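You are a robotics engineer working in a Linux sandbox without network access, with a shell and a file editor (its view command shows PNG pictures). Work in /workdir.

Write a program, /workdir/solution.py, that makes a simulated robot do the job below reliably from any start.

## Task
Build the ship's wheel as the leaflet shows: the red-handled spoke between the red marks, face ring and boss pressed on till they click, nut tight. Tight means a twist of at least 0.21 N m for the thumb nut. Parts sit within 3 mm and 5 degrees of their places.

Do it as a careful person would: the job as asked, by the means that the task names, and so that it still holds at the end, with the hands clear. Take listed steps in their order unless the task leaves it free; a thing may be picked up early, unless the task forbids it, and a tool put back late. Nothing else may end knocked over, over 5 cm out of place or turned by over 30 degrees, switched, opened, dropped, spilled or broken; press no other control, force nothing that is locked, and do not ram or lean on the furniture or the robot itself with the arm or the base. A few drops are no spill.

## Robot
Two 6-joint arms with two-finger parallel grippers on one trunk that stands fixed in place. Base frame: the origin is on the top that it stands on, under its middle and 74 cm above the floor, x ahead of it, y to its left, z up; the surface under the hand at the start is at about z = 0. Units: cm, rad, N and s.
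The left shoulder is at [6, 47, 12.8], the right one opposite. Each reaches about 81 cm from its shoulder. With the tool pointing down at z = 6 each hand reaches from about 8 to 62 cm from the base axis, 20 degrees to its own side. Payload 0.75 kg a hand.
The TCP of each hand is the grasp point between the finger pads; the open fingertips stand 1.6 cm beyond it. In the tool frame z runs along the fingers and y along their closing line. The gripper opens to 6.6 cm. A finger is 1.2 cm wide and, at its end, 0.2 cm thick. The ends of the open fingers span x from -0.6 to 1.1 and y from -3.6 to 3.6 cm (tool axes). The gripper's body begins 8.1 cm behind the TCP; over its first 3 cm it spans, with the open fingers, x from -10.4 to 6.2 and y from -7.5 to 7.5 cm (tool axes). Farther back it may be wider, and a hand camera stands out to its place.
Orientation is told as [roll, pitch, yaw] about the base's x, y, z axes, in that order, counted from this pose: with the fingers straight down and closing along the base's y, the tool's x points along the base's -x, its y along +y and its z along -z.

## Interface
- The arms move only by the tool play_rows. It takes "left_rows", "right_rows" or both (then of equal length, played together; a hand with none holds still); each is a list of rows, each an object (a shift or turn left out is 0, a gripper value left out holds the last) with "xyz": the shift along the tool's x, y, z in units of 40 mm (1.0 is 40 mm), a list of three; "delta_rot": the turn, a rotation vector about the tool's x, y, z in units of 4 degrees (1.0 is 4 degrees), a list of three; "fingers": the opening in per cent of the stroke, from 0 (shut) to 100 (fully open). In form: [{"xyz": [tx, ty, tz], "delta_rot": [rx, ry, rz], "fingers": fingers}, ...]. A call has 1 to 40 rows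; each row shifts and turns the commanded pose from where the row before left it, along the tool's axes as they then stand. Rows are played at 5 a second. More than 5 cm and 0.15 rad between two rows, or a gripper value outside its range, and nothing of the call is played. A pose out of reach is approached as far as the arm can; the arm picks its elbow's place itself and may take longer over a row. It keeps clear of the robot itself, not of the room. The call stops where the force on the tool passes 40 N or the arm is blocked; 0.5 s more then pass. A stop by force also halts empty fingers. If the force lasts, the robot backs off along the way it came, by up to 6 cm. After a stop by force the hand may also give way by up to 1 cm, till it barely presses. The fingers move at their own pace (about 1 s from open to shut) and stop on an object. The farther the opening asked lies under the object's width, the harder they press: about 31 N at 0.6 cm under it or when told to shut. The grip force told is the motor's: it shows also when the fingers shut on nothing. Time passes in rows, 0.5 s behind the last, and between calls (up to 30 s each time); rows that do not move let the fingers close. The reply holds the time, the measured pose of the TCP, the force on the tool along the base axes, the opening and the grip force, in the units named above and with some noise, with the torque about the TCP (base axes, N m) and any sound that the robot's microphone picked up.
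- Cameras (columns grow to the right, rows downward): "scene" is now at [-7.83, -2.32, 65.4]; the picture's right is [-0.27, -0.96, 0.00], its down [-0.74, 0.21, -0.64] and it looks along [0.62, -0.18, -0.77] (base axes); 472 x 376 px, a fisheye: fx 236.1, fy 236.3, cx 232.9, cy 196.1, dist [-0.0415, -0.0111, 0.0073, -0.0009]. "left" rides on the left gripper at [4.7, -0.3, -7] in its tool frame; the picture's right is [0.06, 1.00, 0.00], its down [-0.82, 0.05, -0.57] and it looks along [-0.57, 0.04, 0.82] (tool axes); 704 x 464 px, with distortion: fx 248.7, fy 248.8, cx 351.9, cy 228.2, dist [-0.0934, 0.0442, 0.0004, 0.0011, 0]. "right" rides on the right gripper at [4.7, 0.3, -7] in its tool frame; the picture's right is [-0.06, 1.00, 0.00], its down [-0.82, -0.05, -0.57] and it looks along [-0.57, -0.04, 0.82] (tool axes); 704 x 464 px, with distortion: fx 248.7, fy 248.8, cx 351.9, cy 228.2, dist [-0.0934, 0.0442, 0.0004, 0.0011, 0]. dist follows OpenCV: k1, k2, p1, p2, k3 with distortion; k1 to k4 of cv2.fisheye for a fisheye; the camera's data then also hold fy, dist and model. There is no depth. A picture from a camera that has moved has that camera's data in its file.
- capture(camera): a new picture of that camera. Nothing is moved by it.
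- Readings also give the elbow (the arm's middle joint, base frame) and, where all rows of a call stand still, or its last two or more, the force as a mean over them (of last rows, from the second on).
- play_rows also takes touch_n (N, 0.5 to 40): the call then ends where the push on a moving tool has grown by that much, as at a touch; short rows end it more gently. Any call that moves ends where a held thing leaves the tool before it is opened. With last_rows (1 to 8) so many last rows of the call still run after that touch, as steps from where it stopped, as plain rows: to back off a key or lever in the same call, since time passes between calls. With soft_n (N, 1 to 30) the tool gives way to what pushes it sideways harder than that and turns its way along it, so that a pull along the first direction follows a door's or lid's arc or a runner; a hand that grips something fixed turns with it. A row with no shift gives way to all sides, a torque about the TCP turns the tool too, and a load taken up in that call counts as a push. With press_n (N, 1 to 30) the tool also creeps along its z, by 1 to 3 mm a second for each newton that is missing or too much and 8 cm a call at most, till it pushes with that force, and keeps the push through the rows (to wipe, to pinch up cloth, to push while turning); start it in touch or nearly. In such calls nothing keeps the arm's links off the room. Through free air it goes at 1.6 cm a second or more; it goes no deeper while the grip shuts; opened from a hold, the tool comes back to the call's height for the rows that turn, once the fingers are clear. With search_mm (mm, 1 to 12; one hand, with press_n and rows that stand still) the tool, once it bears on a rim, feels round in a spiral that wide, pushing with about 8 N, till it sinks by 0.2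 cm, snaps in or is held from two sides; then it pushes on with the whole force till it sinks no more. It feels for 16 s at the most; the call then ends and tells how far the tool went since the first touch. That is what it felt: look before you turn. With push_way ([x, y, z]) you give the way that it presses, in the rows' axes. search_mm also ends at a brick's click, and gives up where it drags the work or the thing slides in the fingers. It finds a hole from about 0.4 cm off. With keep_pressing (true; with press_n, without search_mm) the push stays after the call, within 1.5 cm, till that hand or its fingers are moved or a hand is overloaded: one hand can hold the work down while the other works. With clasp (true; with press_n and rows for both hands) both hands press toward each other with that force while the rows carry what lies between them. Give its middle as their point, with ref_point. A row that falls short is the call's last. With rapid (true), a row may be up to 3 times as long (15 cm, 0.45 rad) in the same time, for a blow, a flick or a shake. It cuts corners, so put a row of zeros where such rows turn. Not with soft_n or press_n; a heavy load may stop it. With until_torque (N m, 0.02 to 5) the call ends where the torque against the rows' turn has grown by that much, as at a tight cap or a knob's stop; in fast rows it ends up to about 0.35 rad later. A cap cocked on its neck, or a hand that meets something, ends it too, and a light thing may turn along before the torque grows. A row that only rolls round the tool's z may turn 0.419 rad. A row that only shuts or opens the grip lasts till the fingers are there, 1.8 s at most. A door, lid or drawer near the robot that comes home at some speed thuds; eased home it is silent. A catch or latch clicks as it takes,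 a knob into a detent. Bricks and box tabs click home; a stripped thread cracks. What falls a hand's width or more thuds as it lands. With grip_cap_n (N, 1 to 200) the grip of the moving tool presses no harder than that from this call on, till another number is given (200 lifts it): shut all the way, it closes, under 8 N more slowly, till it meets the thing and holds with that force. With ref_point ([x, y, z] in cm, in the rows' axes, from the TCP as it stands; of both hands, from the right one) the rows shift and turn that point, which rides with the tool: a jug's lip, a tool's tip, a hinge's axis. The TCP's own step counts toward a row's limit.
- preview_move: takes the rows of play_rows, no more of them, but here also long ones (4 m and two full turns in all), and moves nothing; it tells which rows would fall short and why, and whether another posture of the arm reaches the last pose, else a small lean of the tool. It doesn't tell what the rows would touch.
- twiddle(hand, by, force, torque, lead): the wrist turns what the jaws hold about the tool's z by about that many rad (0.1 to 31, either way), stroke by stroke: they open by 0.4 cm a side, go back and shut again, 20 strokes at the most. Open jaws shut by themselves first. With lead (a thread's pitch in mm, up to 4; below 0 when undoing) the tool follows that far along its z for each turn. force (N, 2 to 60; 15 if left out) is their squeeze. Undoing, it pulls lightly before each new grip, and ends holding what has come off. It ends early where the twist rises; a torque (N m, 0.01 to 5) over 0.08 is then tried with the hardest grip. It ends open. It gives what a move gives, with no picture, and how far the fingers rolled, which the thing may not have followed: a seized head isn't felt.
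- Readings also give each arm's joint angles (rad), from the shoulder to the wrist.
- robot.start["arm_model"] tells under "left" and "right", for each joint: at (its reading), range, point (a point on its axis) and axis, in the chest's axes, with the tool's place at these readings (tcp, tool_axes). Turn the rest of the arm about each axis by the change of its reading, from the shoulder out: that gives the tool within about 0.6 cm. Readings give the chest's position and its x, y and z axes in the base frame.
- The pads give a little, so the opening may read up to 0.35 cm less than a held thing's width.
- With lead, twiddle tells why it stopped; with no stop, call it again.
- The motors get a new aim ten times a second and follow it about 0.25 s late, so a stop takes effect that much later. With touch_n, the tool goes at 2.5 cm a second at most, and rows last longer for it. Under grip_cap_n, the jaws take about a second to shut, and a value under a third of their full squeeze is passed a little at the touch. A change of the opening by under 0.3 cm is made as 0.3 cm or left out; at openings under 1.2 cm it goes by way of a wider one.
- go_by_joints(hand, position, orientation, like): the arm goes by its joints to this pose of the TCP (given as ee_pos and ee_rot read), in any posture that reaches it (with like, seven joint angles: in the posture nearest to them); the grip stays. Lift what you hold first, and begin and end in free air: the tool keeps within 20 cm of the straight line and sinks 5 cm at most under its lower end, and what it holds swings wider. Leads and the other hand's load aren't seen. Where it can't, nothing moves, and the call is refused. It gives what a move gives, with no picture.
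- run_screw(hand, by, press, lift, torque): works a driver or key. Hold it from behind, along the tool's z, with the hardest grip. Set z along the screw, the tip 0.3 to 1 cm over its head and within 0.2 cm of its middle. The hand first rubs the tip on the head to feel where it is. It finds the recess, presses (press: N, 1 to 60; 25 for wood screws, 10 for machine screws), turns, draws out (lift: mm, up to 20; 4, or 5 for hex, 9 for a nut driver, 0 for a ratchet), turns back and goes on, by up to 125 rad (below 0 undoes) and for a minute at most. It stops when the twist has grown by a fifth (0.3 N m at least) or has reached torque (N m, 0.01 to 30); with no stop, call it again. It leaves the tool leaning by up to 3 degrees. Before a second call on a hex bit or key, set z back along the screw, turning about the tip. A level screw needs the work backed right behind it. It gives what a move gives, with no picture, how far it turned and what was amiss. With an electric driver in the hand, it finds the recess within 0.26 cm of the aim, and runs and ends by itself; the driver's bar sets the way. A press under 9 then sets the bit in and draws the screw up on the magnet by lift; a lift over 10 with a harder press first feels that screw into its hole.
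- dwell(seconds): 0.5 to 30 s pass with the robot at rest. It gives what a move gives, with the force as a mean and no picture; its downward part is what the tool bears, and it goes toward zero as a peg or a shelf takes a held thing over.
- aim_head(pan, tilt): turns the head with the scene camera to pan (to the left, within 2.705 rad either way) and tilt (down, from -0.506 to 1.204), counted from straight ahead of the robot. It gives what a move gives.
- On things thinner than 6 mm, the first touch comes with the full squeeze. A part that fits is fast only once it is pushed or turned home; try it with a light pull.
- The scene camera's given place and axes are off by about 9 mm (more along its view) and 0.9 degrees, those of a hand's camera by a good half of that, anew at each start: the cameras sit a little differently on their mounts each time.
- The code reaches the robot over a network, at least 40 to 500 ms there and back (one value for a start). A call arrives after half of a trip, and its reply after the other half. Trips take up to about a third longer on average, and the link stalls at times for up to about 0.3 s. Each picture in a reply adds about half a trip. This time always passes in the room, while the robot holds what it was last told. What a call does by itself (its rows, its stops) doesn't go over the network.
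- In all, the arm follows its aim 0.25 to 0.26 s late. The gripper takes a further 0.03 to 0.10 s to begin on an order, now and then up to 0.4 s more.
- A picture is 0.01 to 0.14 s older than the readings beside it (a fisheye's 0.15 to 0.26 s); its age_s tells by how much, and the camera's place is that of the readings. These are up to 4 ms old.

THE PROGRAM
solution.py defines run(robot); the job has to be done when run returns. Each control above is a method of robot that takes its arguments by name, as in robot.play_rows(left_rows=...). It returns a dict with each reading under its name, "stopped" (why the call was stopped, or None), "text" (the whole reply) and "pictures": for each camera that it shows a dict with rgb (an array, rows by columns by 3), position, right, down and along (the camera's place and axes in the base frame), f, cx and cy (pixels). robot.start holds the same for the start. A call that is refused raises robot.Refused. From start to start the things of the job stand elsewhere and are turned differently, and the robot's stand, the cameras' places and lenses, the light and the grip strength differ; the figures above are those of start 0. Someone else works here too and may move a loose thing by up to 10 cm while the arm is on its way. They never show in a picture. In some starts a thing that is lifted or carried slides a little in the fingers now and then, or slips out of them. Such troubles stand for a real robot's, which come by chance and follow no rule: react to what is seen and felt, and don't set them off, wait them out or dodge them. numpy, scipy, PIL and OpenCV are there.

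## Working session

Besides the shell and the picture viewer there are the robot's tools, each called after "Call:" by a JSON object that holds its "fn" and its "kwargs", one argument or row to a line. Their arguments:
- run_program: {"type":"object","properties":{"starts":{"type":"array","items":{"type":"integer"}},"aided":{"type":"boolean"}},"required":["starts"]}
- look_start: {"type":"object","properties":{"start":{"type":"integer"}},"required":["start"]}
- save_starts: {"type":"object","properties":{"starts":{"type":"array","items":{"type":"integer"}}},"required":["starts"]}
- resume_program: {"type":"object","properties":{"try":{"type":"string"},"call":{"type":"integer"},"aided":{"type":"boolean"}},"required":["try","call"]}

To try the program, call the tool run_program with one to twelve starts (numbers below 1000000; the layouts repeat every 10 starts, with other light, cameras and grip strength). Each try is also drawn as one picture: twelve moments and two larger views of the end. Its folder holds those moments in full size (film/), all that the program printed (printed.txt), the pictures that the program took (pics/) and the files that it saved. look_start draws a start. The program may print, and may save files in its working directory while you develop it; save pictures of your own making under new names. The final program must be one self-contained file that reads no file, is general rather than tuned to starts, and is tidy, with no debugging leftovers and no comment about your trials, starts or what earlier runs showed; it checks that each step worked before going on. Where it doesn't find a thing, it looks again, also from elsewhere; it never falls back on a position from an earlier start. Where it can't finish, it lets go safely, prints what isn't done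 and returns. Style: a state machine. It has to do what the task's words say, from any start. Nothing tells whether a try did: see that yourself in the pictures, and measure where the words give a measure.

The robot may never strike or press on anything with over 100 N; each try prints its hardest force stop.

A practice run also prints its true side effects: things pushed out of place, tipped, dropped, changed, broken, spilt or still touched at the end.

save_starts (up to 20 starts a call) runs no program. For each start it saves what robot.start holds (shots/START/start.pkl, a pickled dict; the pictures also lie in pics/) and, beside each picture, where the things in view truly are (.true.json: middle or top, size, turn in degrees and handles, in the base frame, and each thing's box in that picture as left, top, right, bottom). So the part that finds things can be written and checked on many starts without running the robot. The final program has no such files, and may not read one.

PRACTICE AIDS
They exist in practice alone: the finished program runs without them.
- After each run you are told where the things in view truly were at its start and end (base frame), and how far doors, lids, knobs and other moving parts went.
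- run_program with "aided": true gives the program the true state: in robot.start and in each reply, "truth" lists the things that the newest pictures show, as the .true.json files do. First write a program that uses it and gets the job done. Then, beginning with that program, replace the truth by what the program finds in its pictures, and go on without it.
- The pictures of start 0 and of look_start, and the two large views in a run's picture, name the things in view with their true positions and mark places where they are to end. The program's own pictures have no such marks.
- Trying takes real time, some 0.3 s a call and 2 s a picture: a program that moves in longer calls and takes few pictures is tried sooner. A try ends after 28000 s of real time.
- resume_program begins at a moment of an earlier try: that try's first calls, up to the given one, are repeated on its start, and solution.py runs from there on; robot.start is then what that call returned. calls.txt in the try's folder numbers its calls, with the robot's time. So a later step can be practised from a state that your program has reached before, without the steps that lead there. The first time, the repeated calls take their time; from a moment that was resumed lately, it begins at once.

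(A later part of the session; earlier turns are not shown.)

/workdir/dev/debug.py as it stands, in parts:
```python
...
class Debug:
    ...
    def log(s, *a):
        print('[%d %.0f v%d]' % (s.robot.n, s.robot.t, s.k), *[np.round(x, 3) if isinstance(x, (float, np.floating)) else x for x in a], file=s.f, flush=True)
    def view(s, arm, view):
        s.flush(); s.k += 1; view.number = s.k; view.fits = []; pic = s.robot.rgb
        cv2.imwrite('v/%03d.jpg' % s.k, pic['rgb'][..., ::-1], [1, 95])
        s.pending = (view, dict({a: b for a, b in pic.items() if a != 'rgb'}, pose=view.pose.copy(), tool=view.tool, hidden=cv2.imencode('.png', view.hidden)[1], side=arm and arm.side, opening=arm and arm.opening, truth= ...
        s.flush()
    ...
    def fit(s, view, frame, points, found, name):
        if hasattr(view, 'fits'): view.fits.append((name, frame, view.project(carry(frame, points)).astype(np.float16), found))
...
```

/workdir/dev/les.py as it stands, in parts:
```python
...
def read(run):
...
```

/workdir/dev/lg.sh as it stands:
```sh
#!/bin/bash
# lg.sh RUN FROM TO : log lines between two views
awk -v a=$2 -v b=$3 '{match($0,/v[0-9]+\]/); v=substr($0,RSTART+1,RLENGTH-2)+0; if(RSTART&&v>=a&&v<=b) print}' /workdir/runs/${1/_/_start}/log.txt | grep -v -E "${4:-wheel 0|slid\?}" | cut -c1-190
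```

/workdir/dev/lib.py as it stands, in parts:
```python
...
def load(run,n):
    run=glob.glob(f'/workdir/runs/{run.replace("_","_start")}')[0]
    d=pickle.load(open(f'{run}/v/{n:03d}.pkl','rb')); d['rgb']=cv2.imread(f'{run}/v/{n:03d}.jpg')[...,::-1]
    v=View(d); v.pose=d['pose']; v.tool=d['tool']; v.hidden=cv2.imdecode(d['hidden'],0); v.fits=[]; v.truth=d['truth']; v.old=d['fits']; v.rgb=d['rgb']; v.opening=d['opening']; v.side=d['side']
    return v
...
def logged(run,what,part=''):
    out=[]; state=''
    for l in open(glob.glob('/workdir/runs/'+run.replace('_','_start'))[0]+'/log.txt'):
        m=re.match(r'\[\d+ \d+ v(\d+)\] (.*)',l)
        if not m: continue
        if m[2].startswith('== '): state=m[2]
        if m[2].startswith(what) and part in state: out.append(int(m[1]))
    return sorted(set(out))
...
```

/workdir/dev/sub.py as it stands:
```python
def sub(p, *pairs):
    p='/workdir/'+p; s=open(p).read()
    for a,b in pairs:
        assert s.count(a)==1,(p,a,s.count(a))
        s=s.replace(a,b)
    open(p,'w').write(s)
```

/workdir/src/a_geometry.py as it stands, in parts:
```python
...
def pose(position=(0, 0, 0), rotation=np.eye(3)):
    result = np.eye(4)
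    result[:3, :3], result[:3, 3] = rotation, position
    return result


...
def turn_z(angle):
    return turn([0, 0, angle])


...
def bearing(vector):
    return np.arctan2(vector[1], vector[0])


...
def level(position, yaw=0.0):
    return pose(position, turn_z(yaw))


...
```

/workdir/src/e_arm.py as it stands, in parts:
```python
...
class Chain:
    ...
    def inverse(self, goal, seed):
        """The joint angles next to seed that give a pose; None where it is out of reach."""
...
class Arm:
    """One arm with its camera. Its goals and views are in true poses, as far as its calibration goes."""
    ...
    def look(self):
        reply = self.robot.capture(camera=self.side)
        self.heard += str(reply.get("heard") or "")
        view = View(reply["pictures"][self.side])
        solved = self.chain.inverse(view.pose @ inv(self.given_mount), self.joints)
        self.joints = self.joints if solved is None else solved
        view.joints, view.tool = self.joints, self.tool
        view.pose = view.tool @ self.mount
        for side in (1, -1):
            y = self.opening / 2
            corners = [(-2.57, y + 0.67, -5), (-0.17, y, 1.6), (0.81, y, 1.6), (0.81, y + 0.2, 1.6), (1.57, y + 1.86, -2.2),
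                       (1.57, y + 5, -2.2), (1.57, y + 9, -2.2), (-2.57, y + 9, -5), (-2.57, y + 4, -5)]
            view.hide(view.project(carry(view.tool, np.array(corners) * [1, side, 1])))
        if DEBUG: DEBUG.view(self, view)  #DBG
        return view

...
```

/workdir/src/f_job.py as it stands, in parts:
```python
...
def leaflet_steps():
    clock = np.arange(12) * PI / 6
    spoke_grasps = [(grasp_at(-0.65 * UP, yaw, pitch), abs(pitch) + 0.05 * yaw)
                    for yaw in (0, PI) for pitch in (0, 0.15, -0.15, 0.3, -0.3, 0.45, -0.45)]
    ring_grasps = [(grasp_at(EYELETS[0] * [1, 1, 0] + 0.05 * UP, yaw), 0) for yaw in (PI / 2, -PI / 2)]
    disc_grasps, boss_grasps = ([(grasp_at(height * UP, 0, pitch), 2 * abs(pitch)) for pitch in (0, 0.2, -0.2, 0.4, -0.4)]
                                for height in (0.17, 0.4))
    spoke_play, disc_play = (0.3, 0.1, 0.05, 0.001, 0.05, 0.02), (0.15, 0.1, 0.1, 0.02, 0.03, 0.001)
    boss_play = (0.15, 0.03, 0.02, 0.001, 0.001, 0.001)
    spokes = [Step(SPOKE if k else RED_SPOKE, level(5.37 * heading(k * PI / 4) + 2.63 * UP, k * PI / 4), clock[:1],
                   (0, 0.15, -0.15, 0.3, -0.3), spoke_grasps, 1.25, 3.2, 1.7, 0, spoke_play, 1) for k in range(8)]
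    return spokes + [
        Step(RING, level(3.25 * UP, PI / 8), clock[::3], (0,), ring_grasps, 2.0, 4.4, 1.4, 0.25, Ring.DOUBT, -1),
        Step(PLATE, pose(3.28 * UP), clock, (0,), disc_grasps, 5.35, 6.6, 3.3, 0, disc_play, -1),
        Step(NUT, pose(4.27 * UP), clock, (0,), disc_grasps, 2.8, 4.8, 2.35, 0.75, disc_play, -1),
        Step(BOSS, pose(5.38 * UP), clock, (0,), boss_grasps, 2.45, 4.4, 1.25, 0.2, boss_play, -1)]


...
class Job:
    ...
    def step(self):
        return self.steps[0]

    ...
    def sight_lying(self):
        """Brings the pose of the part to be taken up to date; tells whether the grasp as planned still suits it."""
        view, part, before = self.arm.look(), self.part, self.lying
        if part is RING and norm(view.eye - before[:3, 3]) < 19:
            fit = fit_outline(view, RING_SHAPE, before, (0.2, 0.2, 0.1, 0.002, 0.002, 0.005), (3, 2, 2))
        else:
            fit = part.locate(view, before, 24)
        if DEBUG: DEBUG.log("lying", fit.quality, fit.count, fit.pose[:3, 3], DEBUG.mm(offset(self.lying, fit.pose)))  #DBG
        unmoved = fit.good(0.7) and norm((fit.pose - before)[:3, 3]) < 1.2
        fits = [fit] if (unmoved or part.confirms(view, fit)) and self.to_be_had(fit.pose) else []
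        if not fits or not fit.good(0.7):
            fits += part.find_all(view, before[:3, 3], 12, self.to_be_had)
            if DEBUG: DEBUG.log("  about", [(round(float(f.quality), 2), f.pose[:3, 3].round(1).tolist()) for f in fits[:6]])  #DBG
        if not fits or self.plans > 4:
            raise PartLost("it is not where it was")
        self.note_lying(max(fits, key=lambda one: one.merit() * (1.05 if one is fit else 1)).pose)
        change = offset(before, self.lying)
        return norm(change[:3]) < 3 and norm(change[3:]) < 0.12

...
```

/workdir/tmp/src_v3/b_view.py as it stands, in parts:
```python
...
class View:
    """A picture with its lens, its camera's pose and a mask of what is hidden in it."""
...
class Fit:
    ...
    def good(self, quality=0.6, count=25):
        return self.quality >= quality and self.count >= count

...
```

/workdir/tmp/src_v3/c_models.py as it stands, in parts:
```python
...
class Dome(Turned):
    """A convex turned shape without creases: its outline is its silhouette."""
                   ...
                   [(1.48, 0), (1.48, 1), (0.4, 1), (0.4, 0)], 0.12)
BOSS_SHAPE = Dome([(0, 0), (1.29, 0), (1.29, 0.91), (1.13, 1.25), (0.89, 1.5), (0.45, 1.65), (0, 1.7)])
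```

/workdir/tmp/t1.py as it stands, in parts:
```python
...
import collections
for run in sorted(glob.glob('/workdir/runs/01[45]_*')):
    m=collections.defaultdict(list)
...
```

```bash
cd /workdir && export OMP_NUM_THREADS=1 OPENBLAS_NUM_THREADS=1 && cat > tmp/c.py <<'E'
exec(open('/workdir/dev/lib.py').read())
import sys
class R: start=pickle.load(open('/workdir/shots/0/start.pkl','rb'))
A={s:Arm(R,s) for s in ('left','right')}
run=sys.argv[1]
calls=open(f'/workdir/runs/{run}/mycalls.txt').read().splitlines(); last={}; n=0
for l in calls:
    m=re.match(r"(\d+) \S+ (\w+) (\{.*?\}) (\[.*?\])?",l)
    if m[2]=='capture':
        side=re.search(r"'camera': '(\w+)'",l)[1]
        if side=='scene': continue
        n+=1
        if side not in last or n>int(sys.argv[3]) or n<int(sys.argv[2]): continue
        d=pickle.load(open(f'/workdir/runs/{run}/v/{n:03d}.pkl','rb')); d['rgb']=np.zeros((464,704,3),np.uint8)
        T=View(d).pose@inv(A[side].given_mount)
        e=(T[:3,3]-last[side])*10
        print(n,side,last[side],e.round(1),(T[:3,:3].T@e).round(1),round(bearing(-T[:,0]),2),d['opening'],np.array(d['position']))
    elif m[4]: last['left' if 'left' in m[3] else 'right']=np.array(eval(m[4]))
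E
python3 tmp/c.py 024_start20 8 24; python3 tmp/c.py 024_start20 60 75
```

```text
8 left [25.98 33.11 20.4 ] [ 0.7 -0.9 -1.9] [-0.6 -0.9  2. ] 0.0 2.55 [21.21 32.79 27.17]
9 left [25.97 33.12 20.39] [ 0.7 -1.  -1.9] [-0.7 -1.   1.9] 0.0 6.55 [21.2  32.79 27.16]
10 left [22.35 -1.11 19.67] [ 0.4 -1.3 -1.9] [-0.9 -1.3  1.7] 0.0 6.55 [19.56 -1.52 27.47]
11 left [20.45 -1.21 13.36] [-0.1 -2.1 -2.2] [-2.4 -0.4  2. ] -1.49 6.55 [19.63  2.43 20.65]
12 left [19.43 -2.32  9.24] [-1.1 -1.8 -3. ] [-2.8  0.5  2.4] -2.35 6.55 [21.09 -0.23 16.92]
13 left [22.99 -1.22  7.2 ] [ 0.9 -0.3 -3.3] [-1.7 -0.5  2.9] 0.15 6.55 [20.32 -2.08 14.85]
14 left [21.89  0.42 11.48] [-0.4 -0.3 -2.2] [-0.1  0.2  2.2] 1.24 6.55 [21.23 -2.4  19.25]
15 left [35.24 35.65 22.96] [ 0.8 -0.8 -2.1] [-1.  -0.8  2. ] 0.04 6.55 [31.37 35.11 30.24]
16 left [27.3  30.28  7.14] [ 0.8 -0.8 -1.8] [-0.7 -0.8  1.8] 0.08 3.26 [22.67 29.59 13.99]
17 left [27.65 30.52  7.26] [ 1.2 -0.3 -1.7] [-1.2 -0.4  1.7] 0.08 3.26 [23.02 29.81 14.08]
18 left [18.4  -5.81  8.02] [-1.1 -2.2 -2.7] [-2.4 -0.   2.7] -2.03 1.26 [20.12 -1.63 14.77]
19 left [18.31 -5.98  4.4 ] [-0.6 -2.5 -2.5] [-2.5  0.5  2.6] -2.03 1.26 [20.1  -1.71 11.08]
20 left [18.24 -5.98  4.48] [-0.9 -2.3 -1.7] [-2.4  0.2  1.7] -2.04 1.26 [20.06 -1.68 11.23]
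21 left [18.37 -6.05  4.54] [-1.2 -2.4 -2.5] [-2.7 -0.   2.5] -2.04 1.26 [20.11 -1.8  11.24]
22 left [18.38 -6.09  4.56] [-0.9 -2.4 -1.8] [-2.5  0.2  1.8] -2.04 1.26 [20.17 -1.81 11.31]
23 left [18.42 -6.2   4.98] [-0.9 -2.6 -1.7] [-2.7  0.3  1.8] -2.03 1.26 [20.2  -1.91 11.72]
24 left [18.33 -5.99  4.56] [-1.2 -2.2 -2.2] [-2.5 -0.1  2.3] -2.03 1.26 [20.09 -1.7  11.27]
60 left [22.54 -6.16  8.07] [ 0.3 -2.4 -2. ] [-2.3 -0.5  2. ] -1.25 1.26 [20.81 -2.01 14.91]
61 left [22.43 -6.2   4.53] [ 0.2 -2.4 -2. ] [-2.4 -0.5  2. ] -1.25 1.26 [20.68 -2.06 11.37]
62 left [22.52 -6.24  4.8 ] [ 0.1 -2.1 -1.6] [-2.  -0.6  1.6] -1.25 1.26 [20.71 -1.98 11.62]
63 left [22.46 -6.23  4.8 ] [ 0.3 -2.6 -3.1] [-2.5 -0.5  3.1] -1.24 1.26 [20.7  -2.07 11.51]
64 left [22.63 -6.25  4.74] [ 0.4 -2.1 -2.4] [-2.2 -0.3  2.4] -1.25 1.26 [20.87 -2.08 11.53]
65 left [22.62 -6.24  4.73] [ 0.2 -2.2 -1.5] [-2.1 -0.6  1.5] -1.24 1.26 [20.8  -2.07 11.6 ]
66 left [22.53 -6.2   4.74] [ 0.  -2.3 -0.9] [-2.2 -0.7  0.9] -1.25 1.26 [20.72 -1.97 11.63]
67 left [22.48 -6.22  4.74] [ 0.1 -2.5 -2. ] [-2.4 -0.7  2. ] -1.24 1.26 [20.69 -2.05 11.55]
68 left [22.62 -6.31  4.69] [ 0.2 -2.1 -2.2] [-2.1 -0.5  2.2] -1.24 1.26 [20.82 -2.12 11.49]
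69 left [22.51 -6.16  4.74] [-0.1 -2.7 -2. ] [-2.5 -1.   2.1] -1.24 1.26 [20.67 -1.96 11.51]
70 left [22.58 -6.23  3.26] [ 0.  -2.3 -2. ] [-2.2 -0.7  2. ] -1.25 1.26 [20.75 -2.   10.04]
71 left [22.7  -6.4   7.38] [ 0.6 -2.5  1.1] [-2.6 -0.2 -1.1] -1.25 2.74 [20.91 -2.19 14.46]
72 left [35.2  35.62 23.03] [ 1.  -1.  -1.8] [-1.1 -1.   1.7] 0.03 6.59 [31.32 35.1  30.33]
73 left [26.71 45.59  7.16] [ 0.8 -0.8 -1.7] [-0.7 -0.8  1.7] 0.08 3.18 [22.08 44.84 14.01]
74 left [25.68 -3.84  8.31] [ 0.4 -1.2 -2.7] [-0.9 -0.9  2.7] -0.46 1.26 [21.36 -2.14 15.08]
75 left [25.74 -3.74  4.72] [ 0.8 -1.6 -1.9] [-1.5 -1.1  1.9] -0.46 1.26 [21.64 -2.16 11.7 ]
```

```bash
cd /workdir && export OMP_NUM_THREADS=1 OPENBLAS_NUM_THREADS=1 && cat > dev/moved.py <<'E'
"""moved.py RUN...: when boards and the wheel moved"""
import sys,glob,re,pickle,numpy as np
for pat in sys.argv[1:]:
  for d in sorted(glob.glob(f'/workdir/runs/{pat}*')):
    st={}
    for l in open(d+'/log.txt'):
        m=re.match(r'\[(\d+) \d+ v(\d+)\] == (\S+) (\S+)',l)
        if m: st.setdefault(int(m[2]),[]).append(m[3]+':'+m[4][:5])
    last={}; out=[]
    for f in sorted(glob.glob(d+'/v/*.pkl')):
        n=int(f[-7:-4])
        for t in pickle.load(open(f,'rb'))['truth'] or []:
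            k='wheel' if t['name']=='wheel back' else ('rack' if t['centre'][1]>0 else 'board') if 'board' in t['name'] else None
            if not k: continue
            c=np.array(t['centre'][:2])
            if k in last and np.linalg.norm(c-last[k][0])>.25: out.append(f"{k} {(c-last[k][0]).round(1)} v{last[k][1]}-{n} {sum((st.get(i,[]) for i in range(last[k][1],n)),[])[-4:]}")
            last[k]=(c,n)
    print(d.split('/')[-1]); [print('    ',o) for o in out]
E
python3 dev/moved.py 024
```

```text
024_start20
024_start32
024_start34
024_start35
024_start36
024_start37
```

```bash
cd /workdir && export OMP_NUM_THREADS=1 OPENBLAS_NUM_THREADS=1 && cat > tmp/c.py <<'E'
import pickle,glob,sys
for run in ('024_start34','024_start36'):
    last=None
    for f in sorted(glob.glob(f'/workdir/runs/{run}/v/*.pkl')):
        T=pickle.load(open(f,'rb'))['truth'] or []
        r=[t['centre'] for t in T if 'board' in t['name'] and t['centre'][1]>0]; w=[t['centre'] for t in T if t['name']=='wheel back']
        for k,x in (('rack',r),('wheel',w)):
            if x and x[0]!=globals().get('l'+k): print(f[-7:-4],k,x[0],end='; '); globals()['l'+k]=x[0]
    print()
E
python3 tmp/c.py
```

```text
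001 rack [29.8, 36.9, 1.3]; 001 wheel [25.2, 8.2, 3.1]; 027 rack [29.8, 36.8, 1.3]; 036 rack [29.8, 36.6, 1.3]; 047 rack [29.8, 36.4, 1.3]; 060 rack [29.8, 36.2, 1.3]; 071 rack [29.8, 36.1, 1.3]; 088 rack [29.8, 35.9, 1.3]; 137 wheel [25.1, 8.2, 3.1]; 147 wheel [25.2, 8.1, 3.1]; 
001 rack [32.3, 36.1, 1.3]; 001 wheel [34.9, 1.8, 3.1]; 018 rack [32.3, 36.0, 1.3]; 038 rack [32.3, 35.9, 1.3]; 044 rack [32.3, 35.7, 1.3]; 053 rack [32.3, 35.6, 1.3]; 060 rack [32.3, 35.5, 1.3]; 072 rack [32.3, 35.3, 1.3]; 083 rack [32.3, 35.1, 1.3]; 095 rack [32.3, 35.0, 1.3]; 139 wheel [34.8, 1.8, 3.1]; 143 wheel [34.8, 1.7, 3.1]; 144 wheel [34.8, 1.6, 3.1]; 145 wheel [34.7, 1.5, 3.1]; 146 wheel [34.7, 1.4, 3.1]; 147 wheel [34.6, 1.3, 3.1]; 149 wheel [34.6, 1.2, 3.1]; 159 wheel [34.6, 1.1, 3.1]; 
```

```bash
cd /workdir && export OMP_NUM_THREADS=1 OPENBLAS_NUM_THREADS=1 && python3 - <<'E'
exec(open('/workdir/dev/sub.py').read())
sub('src/e_arm.py',
('''        solved = self.chain.inverse(view.pose @ inv(self.given_mount), self.joints)
        self.joints = self.joints if solved is None else solved
''',''))
E
grep -B9 -A4 "TROUBLE" runs/024_start32/log.txt | grep -v -E "slid\?|truth|wheel 0" | cut -c1-150;  grep -B8 "TROUBLE" runs/024_start36/log.txt | grep -v -E "slid\?|truth|wheel 0" | cut -c1-150; dev/lg.sh 024_20 228 236 'slid\?|wheel 0|truth'; python3 dev/show.py 024_32 23 74
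```

```text
[130 155 v21] == lower red-handled spoke 12 left
[135 159 v22] held 0.702 181 [ 1.4 -0.   1.2  0.   1.2 -0.1]
[135 159 v22]   off [ 0.   0.5 -0.4 -0.1  0.5 -0.1] T[4.0, 6.7, 2.6] -31/90
[135 159 v22] == release red-handled spoke 12 left
[140 164 v22] == check red-handled spoke 12 left
[141 164 v23] in place? red-handled spoke 0.481 233 [-0.6 -0.8  0.2  0.   1.1  0.7] T[4.0, 6.7, 2.6] -31/90
[141 164 v23] !! TROUBLE it isn't seen in its place
[142 164 v23] == recover red-handled spoke 12 left
[149 170 v23] == survey red-handled spoke 12 left
--
[489 535 v72] in place? spoke 0.79 233 [-0.6 -0.3 -0.4 -0.   1.1 -0.2] T[6.6, -4.1, 2.6] -121/90
[489 535 v72] == fasten spoke 6 left
[489 535 v72] == find_part spoke 5 left
[498 545 v73] found [(0.64, [31.0, 43.0, 1.7])]
[498 545 v73] == plan_grasp spoke 5 left
[498 545 v73] grasp left 0.126 [-0.  0. -1.] 0.0
[498 545 v73] == approach spoke 5 left
[505 562 v74] lying 0.662 198 [30.95  43.958  1.287] [ 9.6  0.9 -3.9 -0.2 23.5 -0.8]
[505 562 v74]   about []
[505 562 v74] !! TROUBLE it is not where it was
[506 562 v74] == recover spoke 5 left
[506 562 v74] == find_part spoke 5 left
[515 576 v75] found [(0.88, [34.6, 50.8, 1.5])]
[151 183 v27] held 0.676 188 [-0.4  0.2 -0.1 -0.2 -9.4 -0.4]
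[151 183 v27]   off [ 1.7 -0.2  5.   0.1 -9.7 -1. ] T[-3.2, -7.4, 3.6] 158/81
[153 186 v28] held 0.745 188 [-0.4  0.2 -0.  -0.2 -9.4 -0.4]
[153 186 v28]   off [ 1.6  0.1  5.2 -0.1 -9.9 -1. ] T[-3.2, -7.4, 3.6] 158/81
[153 186 v28] !! TROUBLE it has caught on something
--
[630 684 v105] == approach face ring 4 right
[635 689 v106] lying 0.814 456 [ 29.774 -29.15    1.554] [-0.8  0.8 -0.  -0.2  0.1  0. ]
[642 696 v107] lying 0.915 188 [ 29.755 -29.139   1.6  ] [-0.1 -0.2  0.5 -0.   0.  -0. ]
[642 696 v107] == grip face ring 4 right
[650 703 v107] gripped 2.0 [ 0.  -0.4 -0.   0.2  0.1 -0.1]
[652 705 v107] == carry face ring 4 right
[662 715 v108]    >> go_by_joints {'stopped': 'stopped (right hand): the held thing left the tool; the commanded pose is now the measured one', 'stopp
[662 715 v108] !! TROUBLE a move was stopped: stopped (right hand): the held thing left the tool; the commanded pose is now the measured one
[1335 1660 v228] held 0.892 37 [-0.8  0.1  3.8 -0.3 -0.1 -0. ]
[1335 1660 v228]   off [-1.2 -1.2 14.  -0.   0.2  0. ] T[0.0, 0.3, 7.7] -150/1
[1338 1663 v229] held 0.892 37 [-0.8  0.2  3.9 -0.3 -0.1 -0. ]
[1338 1663 v229]   off [ 0.1 -1.8 13.2  0.1  0.3  0. ] T[-0.1, 0.2, 7.5] -150/0
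[1341 1666 v230] held 0.919 37 [-0.8  0.2  3.9 -0.3 -0.1 -0. ]
[1341 1666 v230]   off [ 1.2 -0.4 10.9 -0.1 -0.2  0. ] T[0.0, 0.0, 7.3] -150/0
[1344 1668 v231] held 0.892 37 [-0.8  0.2  4.  -0.3 -0.1 -0. ]
[1344 1668 v231]   off [-1.3 -0.1 14.   0.   0.1  0. ] T[0.1, 0.2, 7.7] -150/0
[1344 1668 v231] == lower boss 1 right
[1348 1672 v232] held 0.946 37 [-1.   0.2  4.1 -0.3 -0.1 -0. ]
[1348 1672 v232]   off [-1.5 -2.1  7.6  0.   0.4  0. ] T[-0.1, 0.3, 7.0] -149/3
[1350 1674 v233] held 0.946 37 [-1.   0.1  4.1 -0.3 -0.1 -0. ]
[1350 1674 v233]   off [-1.5 -2.1  7.7 -0.1  1.   0. ] T[-0.1, 0.4, 7.0] -149/3
[1350 1674 v233] !! TROUBLE it has caught on something
[1351 1674 v233] == recover boss 1 right
[1352 1676 v233] == carry boss 1 right
[1359 1684 v233] == line_up boss 1 right
[1360 1684 v234] held 0.973 37 [-0.8  0.   4.1 -0.3 -0.1 -0. ]
[1360 1684 v234]   off [ 0.  -0.4 52.   0.2 -0.   0. ] T[0.0, 0.1, 11.4] -150/4
[1364 1687 v235] held 0.973 37 [-1.1  0.1  4.2 -0.3 -0.1 -0. ]
[1364 1687 v235]   off [ 1.3 -0.2 11.3 -0.2 -0.1  0. ] T[0.0, 0.0, 7.3] -150/4
[1367 1690 v236] held 0.973 37 [-1.1  0.1  4.3 -0.3 -0.1 -0. ]
[1367 1690 v236]   off [-0.1 -1.4 13.5  0.2  0.1  0. ] T[0.0, 0.2, 7.5] -150/4
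```

View /workdir/tmp/m.png

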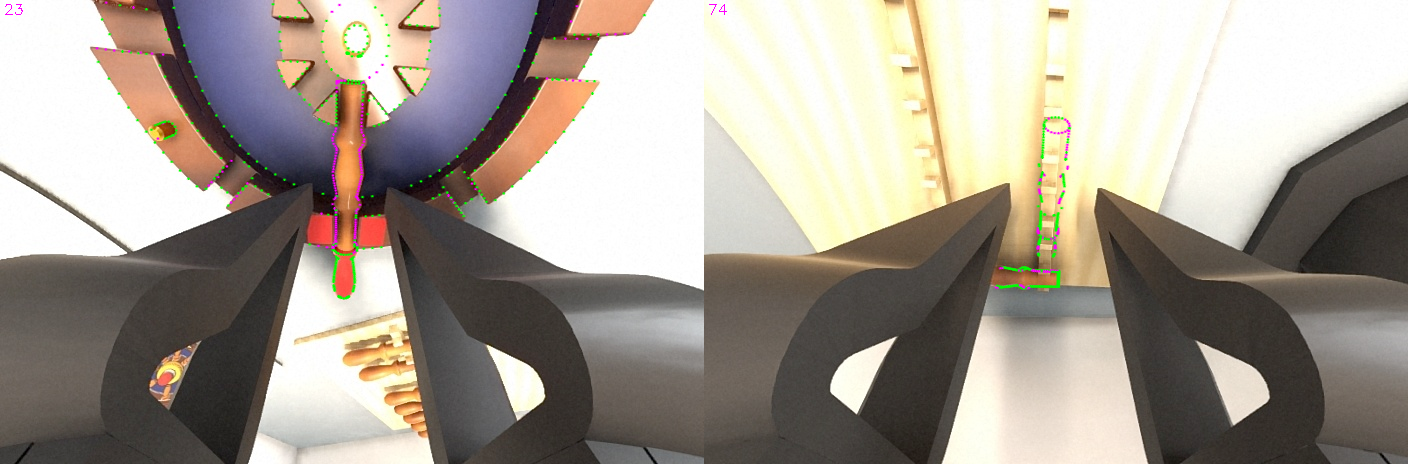

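```bash
cd /workdir && export OMP_NUM_THREADS=1 OPENBLAS_NUM_THREADS=1 && cat > tmp/c.py <<'E'
exec(open('/workdir/dev/lib.py').read())
import collections
Q=collections.defaultdict(list)
for d in sorted(glob.glob('/workdir/runs/01[45]_*')+glob.glob('/workdir/runs/02[34]_*')):
    part=''
    for l in open(d+'/log.txt'):
        m=re.match(r'\[\d+ \d+ v(\d+)\] (.*)',l)
        if not m: continue
        w=m[2].split()
        if w[0]=='==': part=w[2].replace('red-handled','spoke')
        if w[0]=='lying': Q[part,'lying'].append(float(w[1]))
        if w[0]=='found':
            f=eval(m[2][6:])
            if f: Q[part,'found'].append(max(x[0] for x in f))
for k in sorted(Q): print(k,len(Q[k]),np.sort(Q[k])[:14],np.median(Q[k]))
E
python3 tmp/c.py; python3 dev/show.py 024_32 73 75
```

```text
('boss', 'found') 25 [1. 1. 1. 1. 1. 1. 1. 1. 1. 1. 1. 1. 1. 1.] 1.0
('boss', 'lying') 41 [0.94 0.94 1.   1.   1.   1.   1.   1.   1.   1.   1.   1.   1.   1.  ] 1.0
('face', 'found') 22 [0.74 0.74 0.75 0.76 0.77 0.78 0.78 0.82 0.82 0.82 0.83 0.83 0.83 0.84] 0.83
('face', 'lying') 44 [0.72 0.75 0.76 0.77 0.78 0.78 0.78 0.79 0.79 0.8  0.8  0.81 0.81 0.81] 0.872
('hub', 'found') 31 [0.55 0.56 0.61 0.61 0.63 0.64 0.64 0.65 0.65 0.65 0.68 0.68 0.69 0.69] 0.7
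('hub', 'lying') 37 [0.69 0.69 0.69 0.71 0.72 0.73 0.73 0.73 0.73 0.74 0.74 0.75 0.75 0.75] 0.776
('spoke', 'found') 193 [0.56 0.57 0.57 0.59 0.59 0.61 0.62 0.62 0.62 0.62 0.64 0.65 0.65 0.65] 0.86
('spoke', 'lying') 303 [0.31 0.32 0.34 0.35 0.36 0.39 0.4  0.45 0.45 0.46 0.46 0.46 0.49 0.49] 0.847
('thumb', 'found') 21 [0.81 0.84 0.84 0.86 0.87 0.88 0.89 0.89 0.9  0.9  0.9  0.91 0.91 0.91] 0.9
('thumb', 'lying') 26 [0.01 0.06 0.07 0.75 0.8  0.82 0.84 0.85 0.85 0.86 0.86 0.88 0.89 0.89] 0.887
```

View /workdir/tmp/m.png

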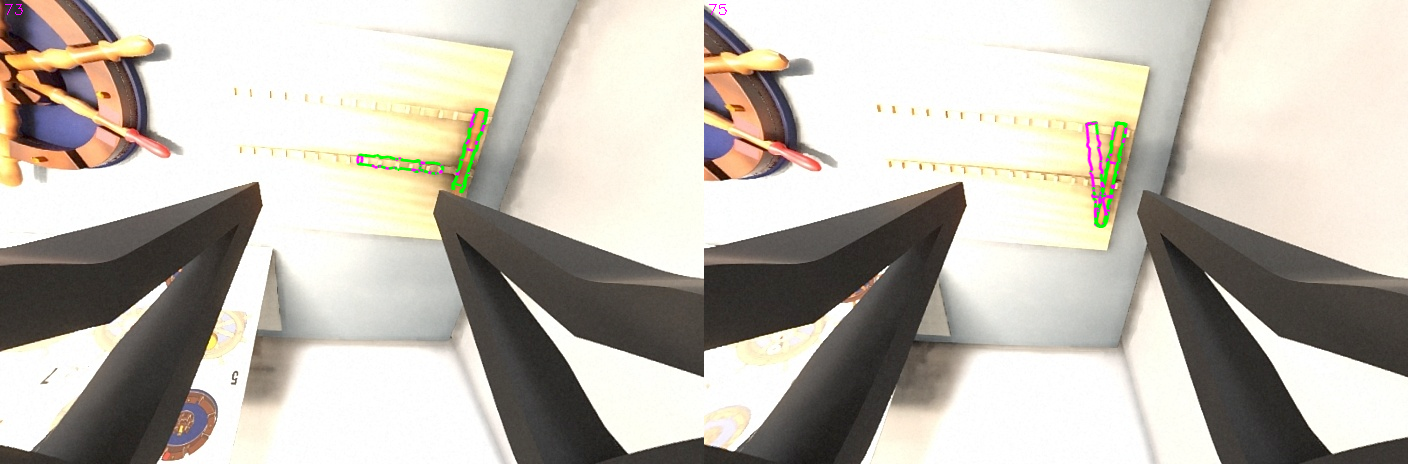

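```bash
cd /workdir && export OMP_NUM_THREADS=1 OPENBLAS_NUM_THREADS=1 && cat > tmp/c.py <<'E'
exec(open('/workdir/dev/lib.py').read())
import collections
Q=collections.defaultdict(list)
for d in sorted(glob.glob('/workdir/runs/01[345]_*')+glob.glob('/workdir/runs/02[34]_*')):
    part=''; q=None; f=None
    for l in open(d+'/log.txt'):
        m=re.match(r'\[\d+ \d+ v(\d+)\] (.*)',l)
        if not m: continue
        w=m[2].split()
        if w[0]=='==': part=w[2].replace('red-handled','spoke')
        if w[0]=='lying': q=float(w[1])
        if w[0]=='about' and eval(m[2][8:]): q=max(q,max(x[0] for x in eval(m[2][8:])))
        if w[0]=='found' and eval(m[2][6:]): f=max(x[0] for x in eval(m[2][6:]))
        if w[0]=='gripped': Q[part,'close'].append(q); Q[part,'far'].append(f)
for k in sorted(Q): print(k,len(Q[k]),np.sort(Q[k])[:14],np.median(Q[k]))
E
python3 tmp/c.py
```

```text
('boss', 'close') 24 [0.94 1.   1.   1.   1.   1.   1.   1.   1.   1.   1.   1.   1.   1.  ] 1.0
('boss', 'far') 24 [1. 1. 1. 1. 1. 1. 1. 1. 1. 1. 1. 1. 1. 1.] 1.0
('face', 'close') 24 [0.88 0.88 0.9  0.9  0.9  0.9  0.91 0.91 0.91 0.91 0.92 0.92 0.92 0.92] 0.92
('face', 'far') 24 [0.61 0.74 0.74 0.75 0.76 0.77 0.78 0.78 0.82 0.82 0.82 0.83 0.83 0.83] 0.83
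('hub', 'close') 20 [0.69 0.7  0.73 0.75 0.75 0.76 0.78 0.81 0.82 0.84 0.84 0.84 0.85 0.85] 0.838
('hub', 'far') 20 [0.55 0.56 0.61 0.61 0.64 0.7  0.72 0.72 0.73 0.73 0.73 0.75 0.75 0.76] 0.73
('spoke', 'close') 168 [0.73 0.74 0.77 0.77 0.78 0.78 0.78 0.78 0.78 0.79 0.79 0.79 0.79 0.8 ] 0.852
('spoke', 'far') 168 [0.57 0.62 0.66 0.68 0.68 0.72 0.72 0.72 0.73 0.73 0.75 0.75 0.75 0.75] 0.87
('thumb', 'close') 30 [0.75 0.8  0.82 0.84 0.84 0.84 0.84 0.84 0.84 0.84 0.84 0.84 0.84 0.84] 0.8485
('thumb', 'far') 30 [0.81 0.84 0.84 0.86 0.87 0.87 0.87 0.87 0.87 0.87 0.87 0.87 0.87 0.87] 0.87
```

```bash
cd /workdir && export OMP_NUM_THREADS=1 OPENBLAS_NUM_THREADS=1 && cat > dev/bias.py <<'E'
"""truth minus measured offset of the held part, along (look direction, sideways, up), mm"""
exec(open('/workdir/dev/lib.py').read())
import collections,sys
for pat in sys.argv[1:]:
  for d in sorted(glob.glob(f'/workdir/runs/{pat}*')):
    part=''; Q=collections.defaultdict(list); H={}
    for l in open(d+'/log.txt'):
        m=re.match(r'\[\d+ \d+ v(\d+)\] (.*)',l)
        if not m: continue
        w=m[2].split()
        if w[0]=='==': part=w[2]; state=w[1]
        if w[0]=='wheel' and 'T[' in l: yaw=np.radians(float(w[-1].split('/')[0])+90)
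        if w[0]=='held': held=np.array(re.search(r'\[([^\]]*)\]',m[2])[1].split(),float)
        if w[0]=='off' and part in ('boss','thumb','hub','face') and state=='line_up' and 'T[' in l:
            a=re.match(r'\s*off \[([^\]]*)\] T(\[.*?\])',m[2]); off=np.array(a[1].split(),float); T=np.array(eval(a[2]))*10
            if off[2]>40: continue
            p=pickle.load(open(d+'/v/%03d.pkl'%int(m[1]),'rb')); look=level((0,0,0),bearing(-p['tool'][:,0]))[:3,:3]
            T[2]-=dict(boss=63,thumb=48,hub=39,face=40)[part]
            Q[part].append(look.T@(T-turn_z(yaw)@off[:3])); H[part]=held[:3]
    print(d.split('/')[-1],' '.join(f'{k} {len(Q[k])} {np.mean(Q[k],0).round(1)}' for k in ('face','hub','thumb','boss') if Q[k]),H.get('boss'))
E
python3 dev/bias.py 023 024
```

```text
023_start20 face 2 [ 0.1  0.2 -1. ] hub 2 [ 0.7 -0.  -0.6] thumb 5 [ 0.3 -0.1  0.6] boss 2 [ 0.7 -0.3 -0.8] [-0.8  0.1  3.7]
023_start28 face 3 [ 0.1 -0.8 -1.9] hub 2 [-0.2  0.2 -0.6] thumb 2 [-0.6 -0.3  0.5] boss 7 [ 1.4  0.1 -1. ] [-2.2  0.2  3.1]
023_start33 face 3 [ 0.4 -0.1 -2. ] hub 4 [ 0.8  0.6 -1.1] thumb 3 [-0.2  0.4  0.6] boss 3 [ 0.8  0.3 -0.3] [-0.7  0.3  3.7]
024_start20 face 3 [ 0.2 -0.2 -1.2] hub 2 [ 0.2 -0.1 -0.9] thumb 3 [-0.1 -0.4  0.2] boss 8 [ 1.4 -0.  -0.9] [-1.1  0.1  4.3]
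024_start32 face 2 [-0.  -1.1 -2.1] hub 1 [-0.4  0.5 -0.6] thumb 2 [-0.8  0.7  1.5] boss 3 [-0.6 -0.4  1.7] [-0.4  0.  -0.1]
024_start34 face 7 [-0.5 -0.8 -1.8] hub 3 [ 0.1  0.3 -0.6] thumb 4 [-0.5  0.7  0.9] boss 3 [ 1.2  0.7 -2. ] [-1.6  0.2  3.6]
024_start35 face 1 [-0.6 -0.8 -2.2] hub 1 [ 0.4  0.1 -0.9] thumb 3 [-0.7 -0.2  1.3] boss 1 [ 0.2 -0.2 -1. ] [-0.4  0.3  2.6]
024_start36 face 2 [-0.6 -0.2 -1.3] hub 1 [ 0.1 -0.  -0.6] thumb 3 [-1.2  0.1  1. ] boss 2 [ 0.1 -0.5 -1.2] [0.1 0.4 2.2]
024_start37 face 4 [ 0.  -0.5 -1.9] hub 2 [ 0.5 -0.  -1.2] thumb 2 [ 0.6 -0.1  0.3] boss 2 [ 1.3 -0.  -1.4] [-0.6  0.2  4.7]
```

```bash
cd /workdir && export OMP_NUM_THREADS=1 OPENBLAS_NUM_THREADS=1 && python3 - <<'E'
exec(open('/workdir/dev/sub.py').read())
sub('src/c_models.py',
('Dome([(0, 0), (1.29, 0), (1.29, 0.91), (1.13, 1.25), (0.89, 1.5), (0.45, 1.65), (0, 1.7)])','Dome([(0, 0), (1.3, 0), (1.3, 0.92), (1.14, 1.26), (0.9, 1.51), (0.455, 1.665), (0, 1.715)])'))
sub('src/f_job.py',
('for height in (0.17, 0.4))','for height in (0.17, 0.55))'),
('unmoved = fit.good(0.7) and','unmoved = fit.good(0.75) and'),
('''        if not fits or self.plans > 4:
''','''        fits = [one for one in fits if one.good(0.68 - 0.03 * self.step.setbacks)]
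        if not fits or self.plans > 4:
'''))
E
python3 build.py full.py
```

```text
1746 lines
```

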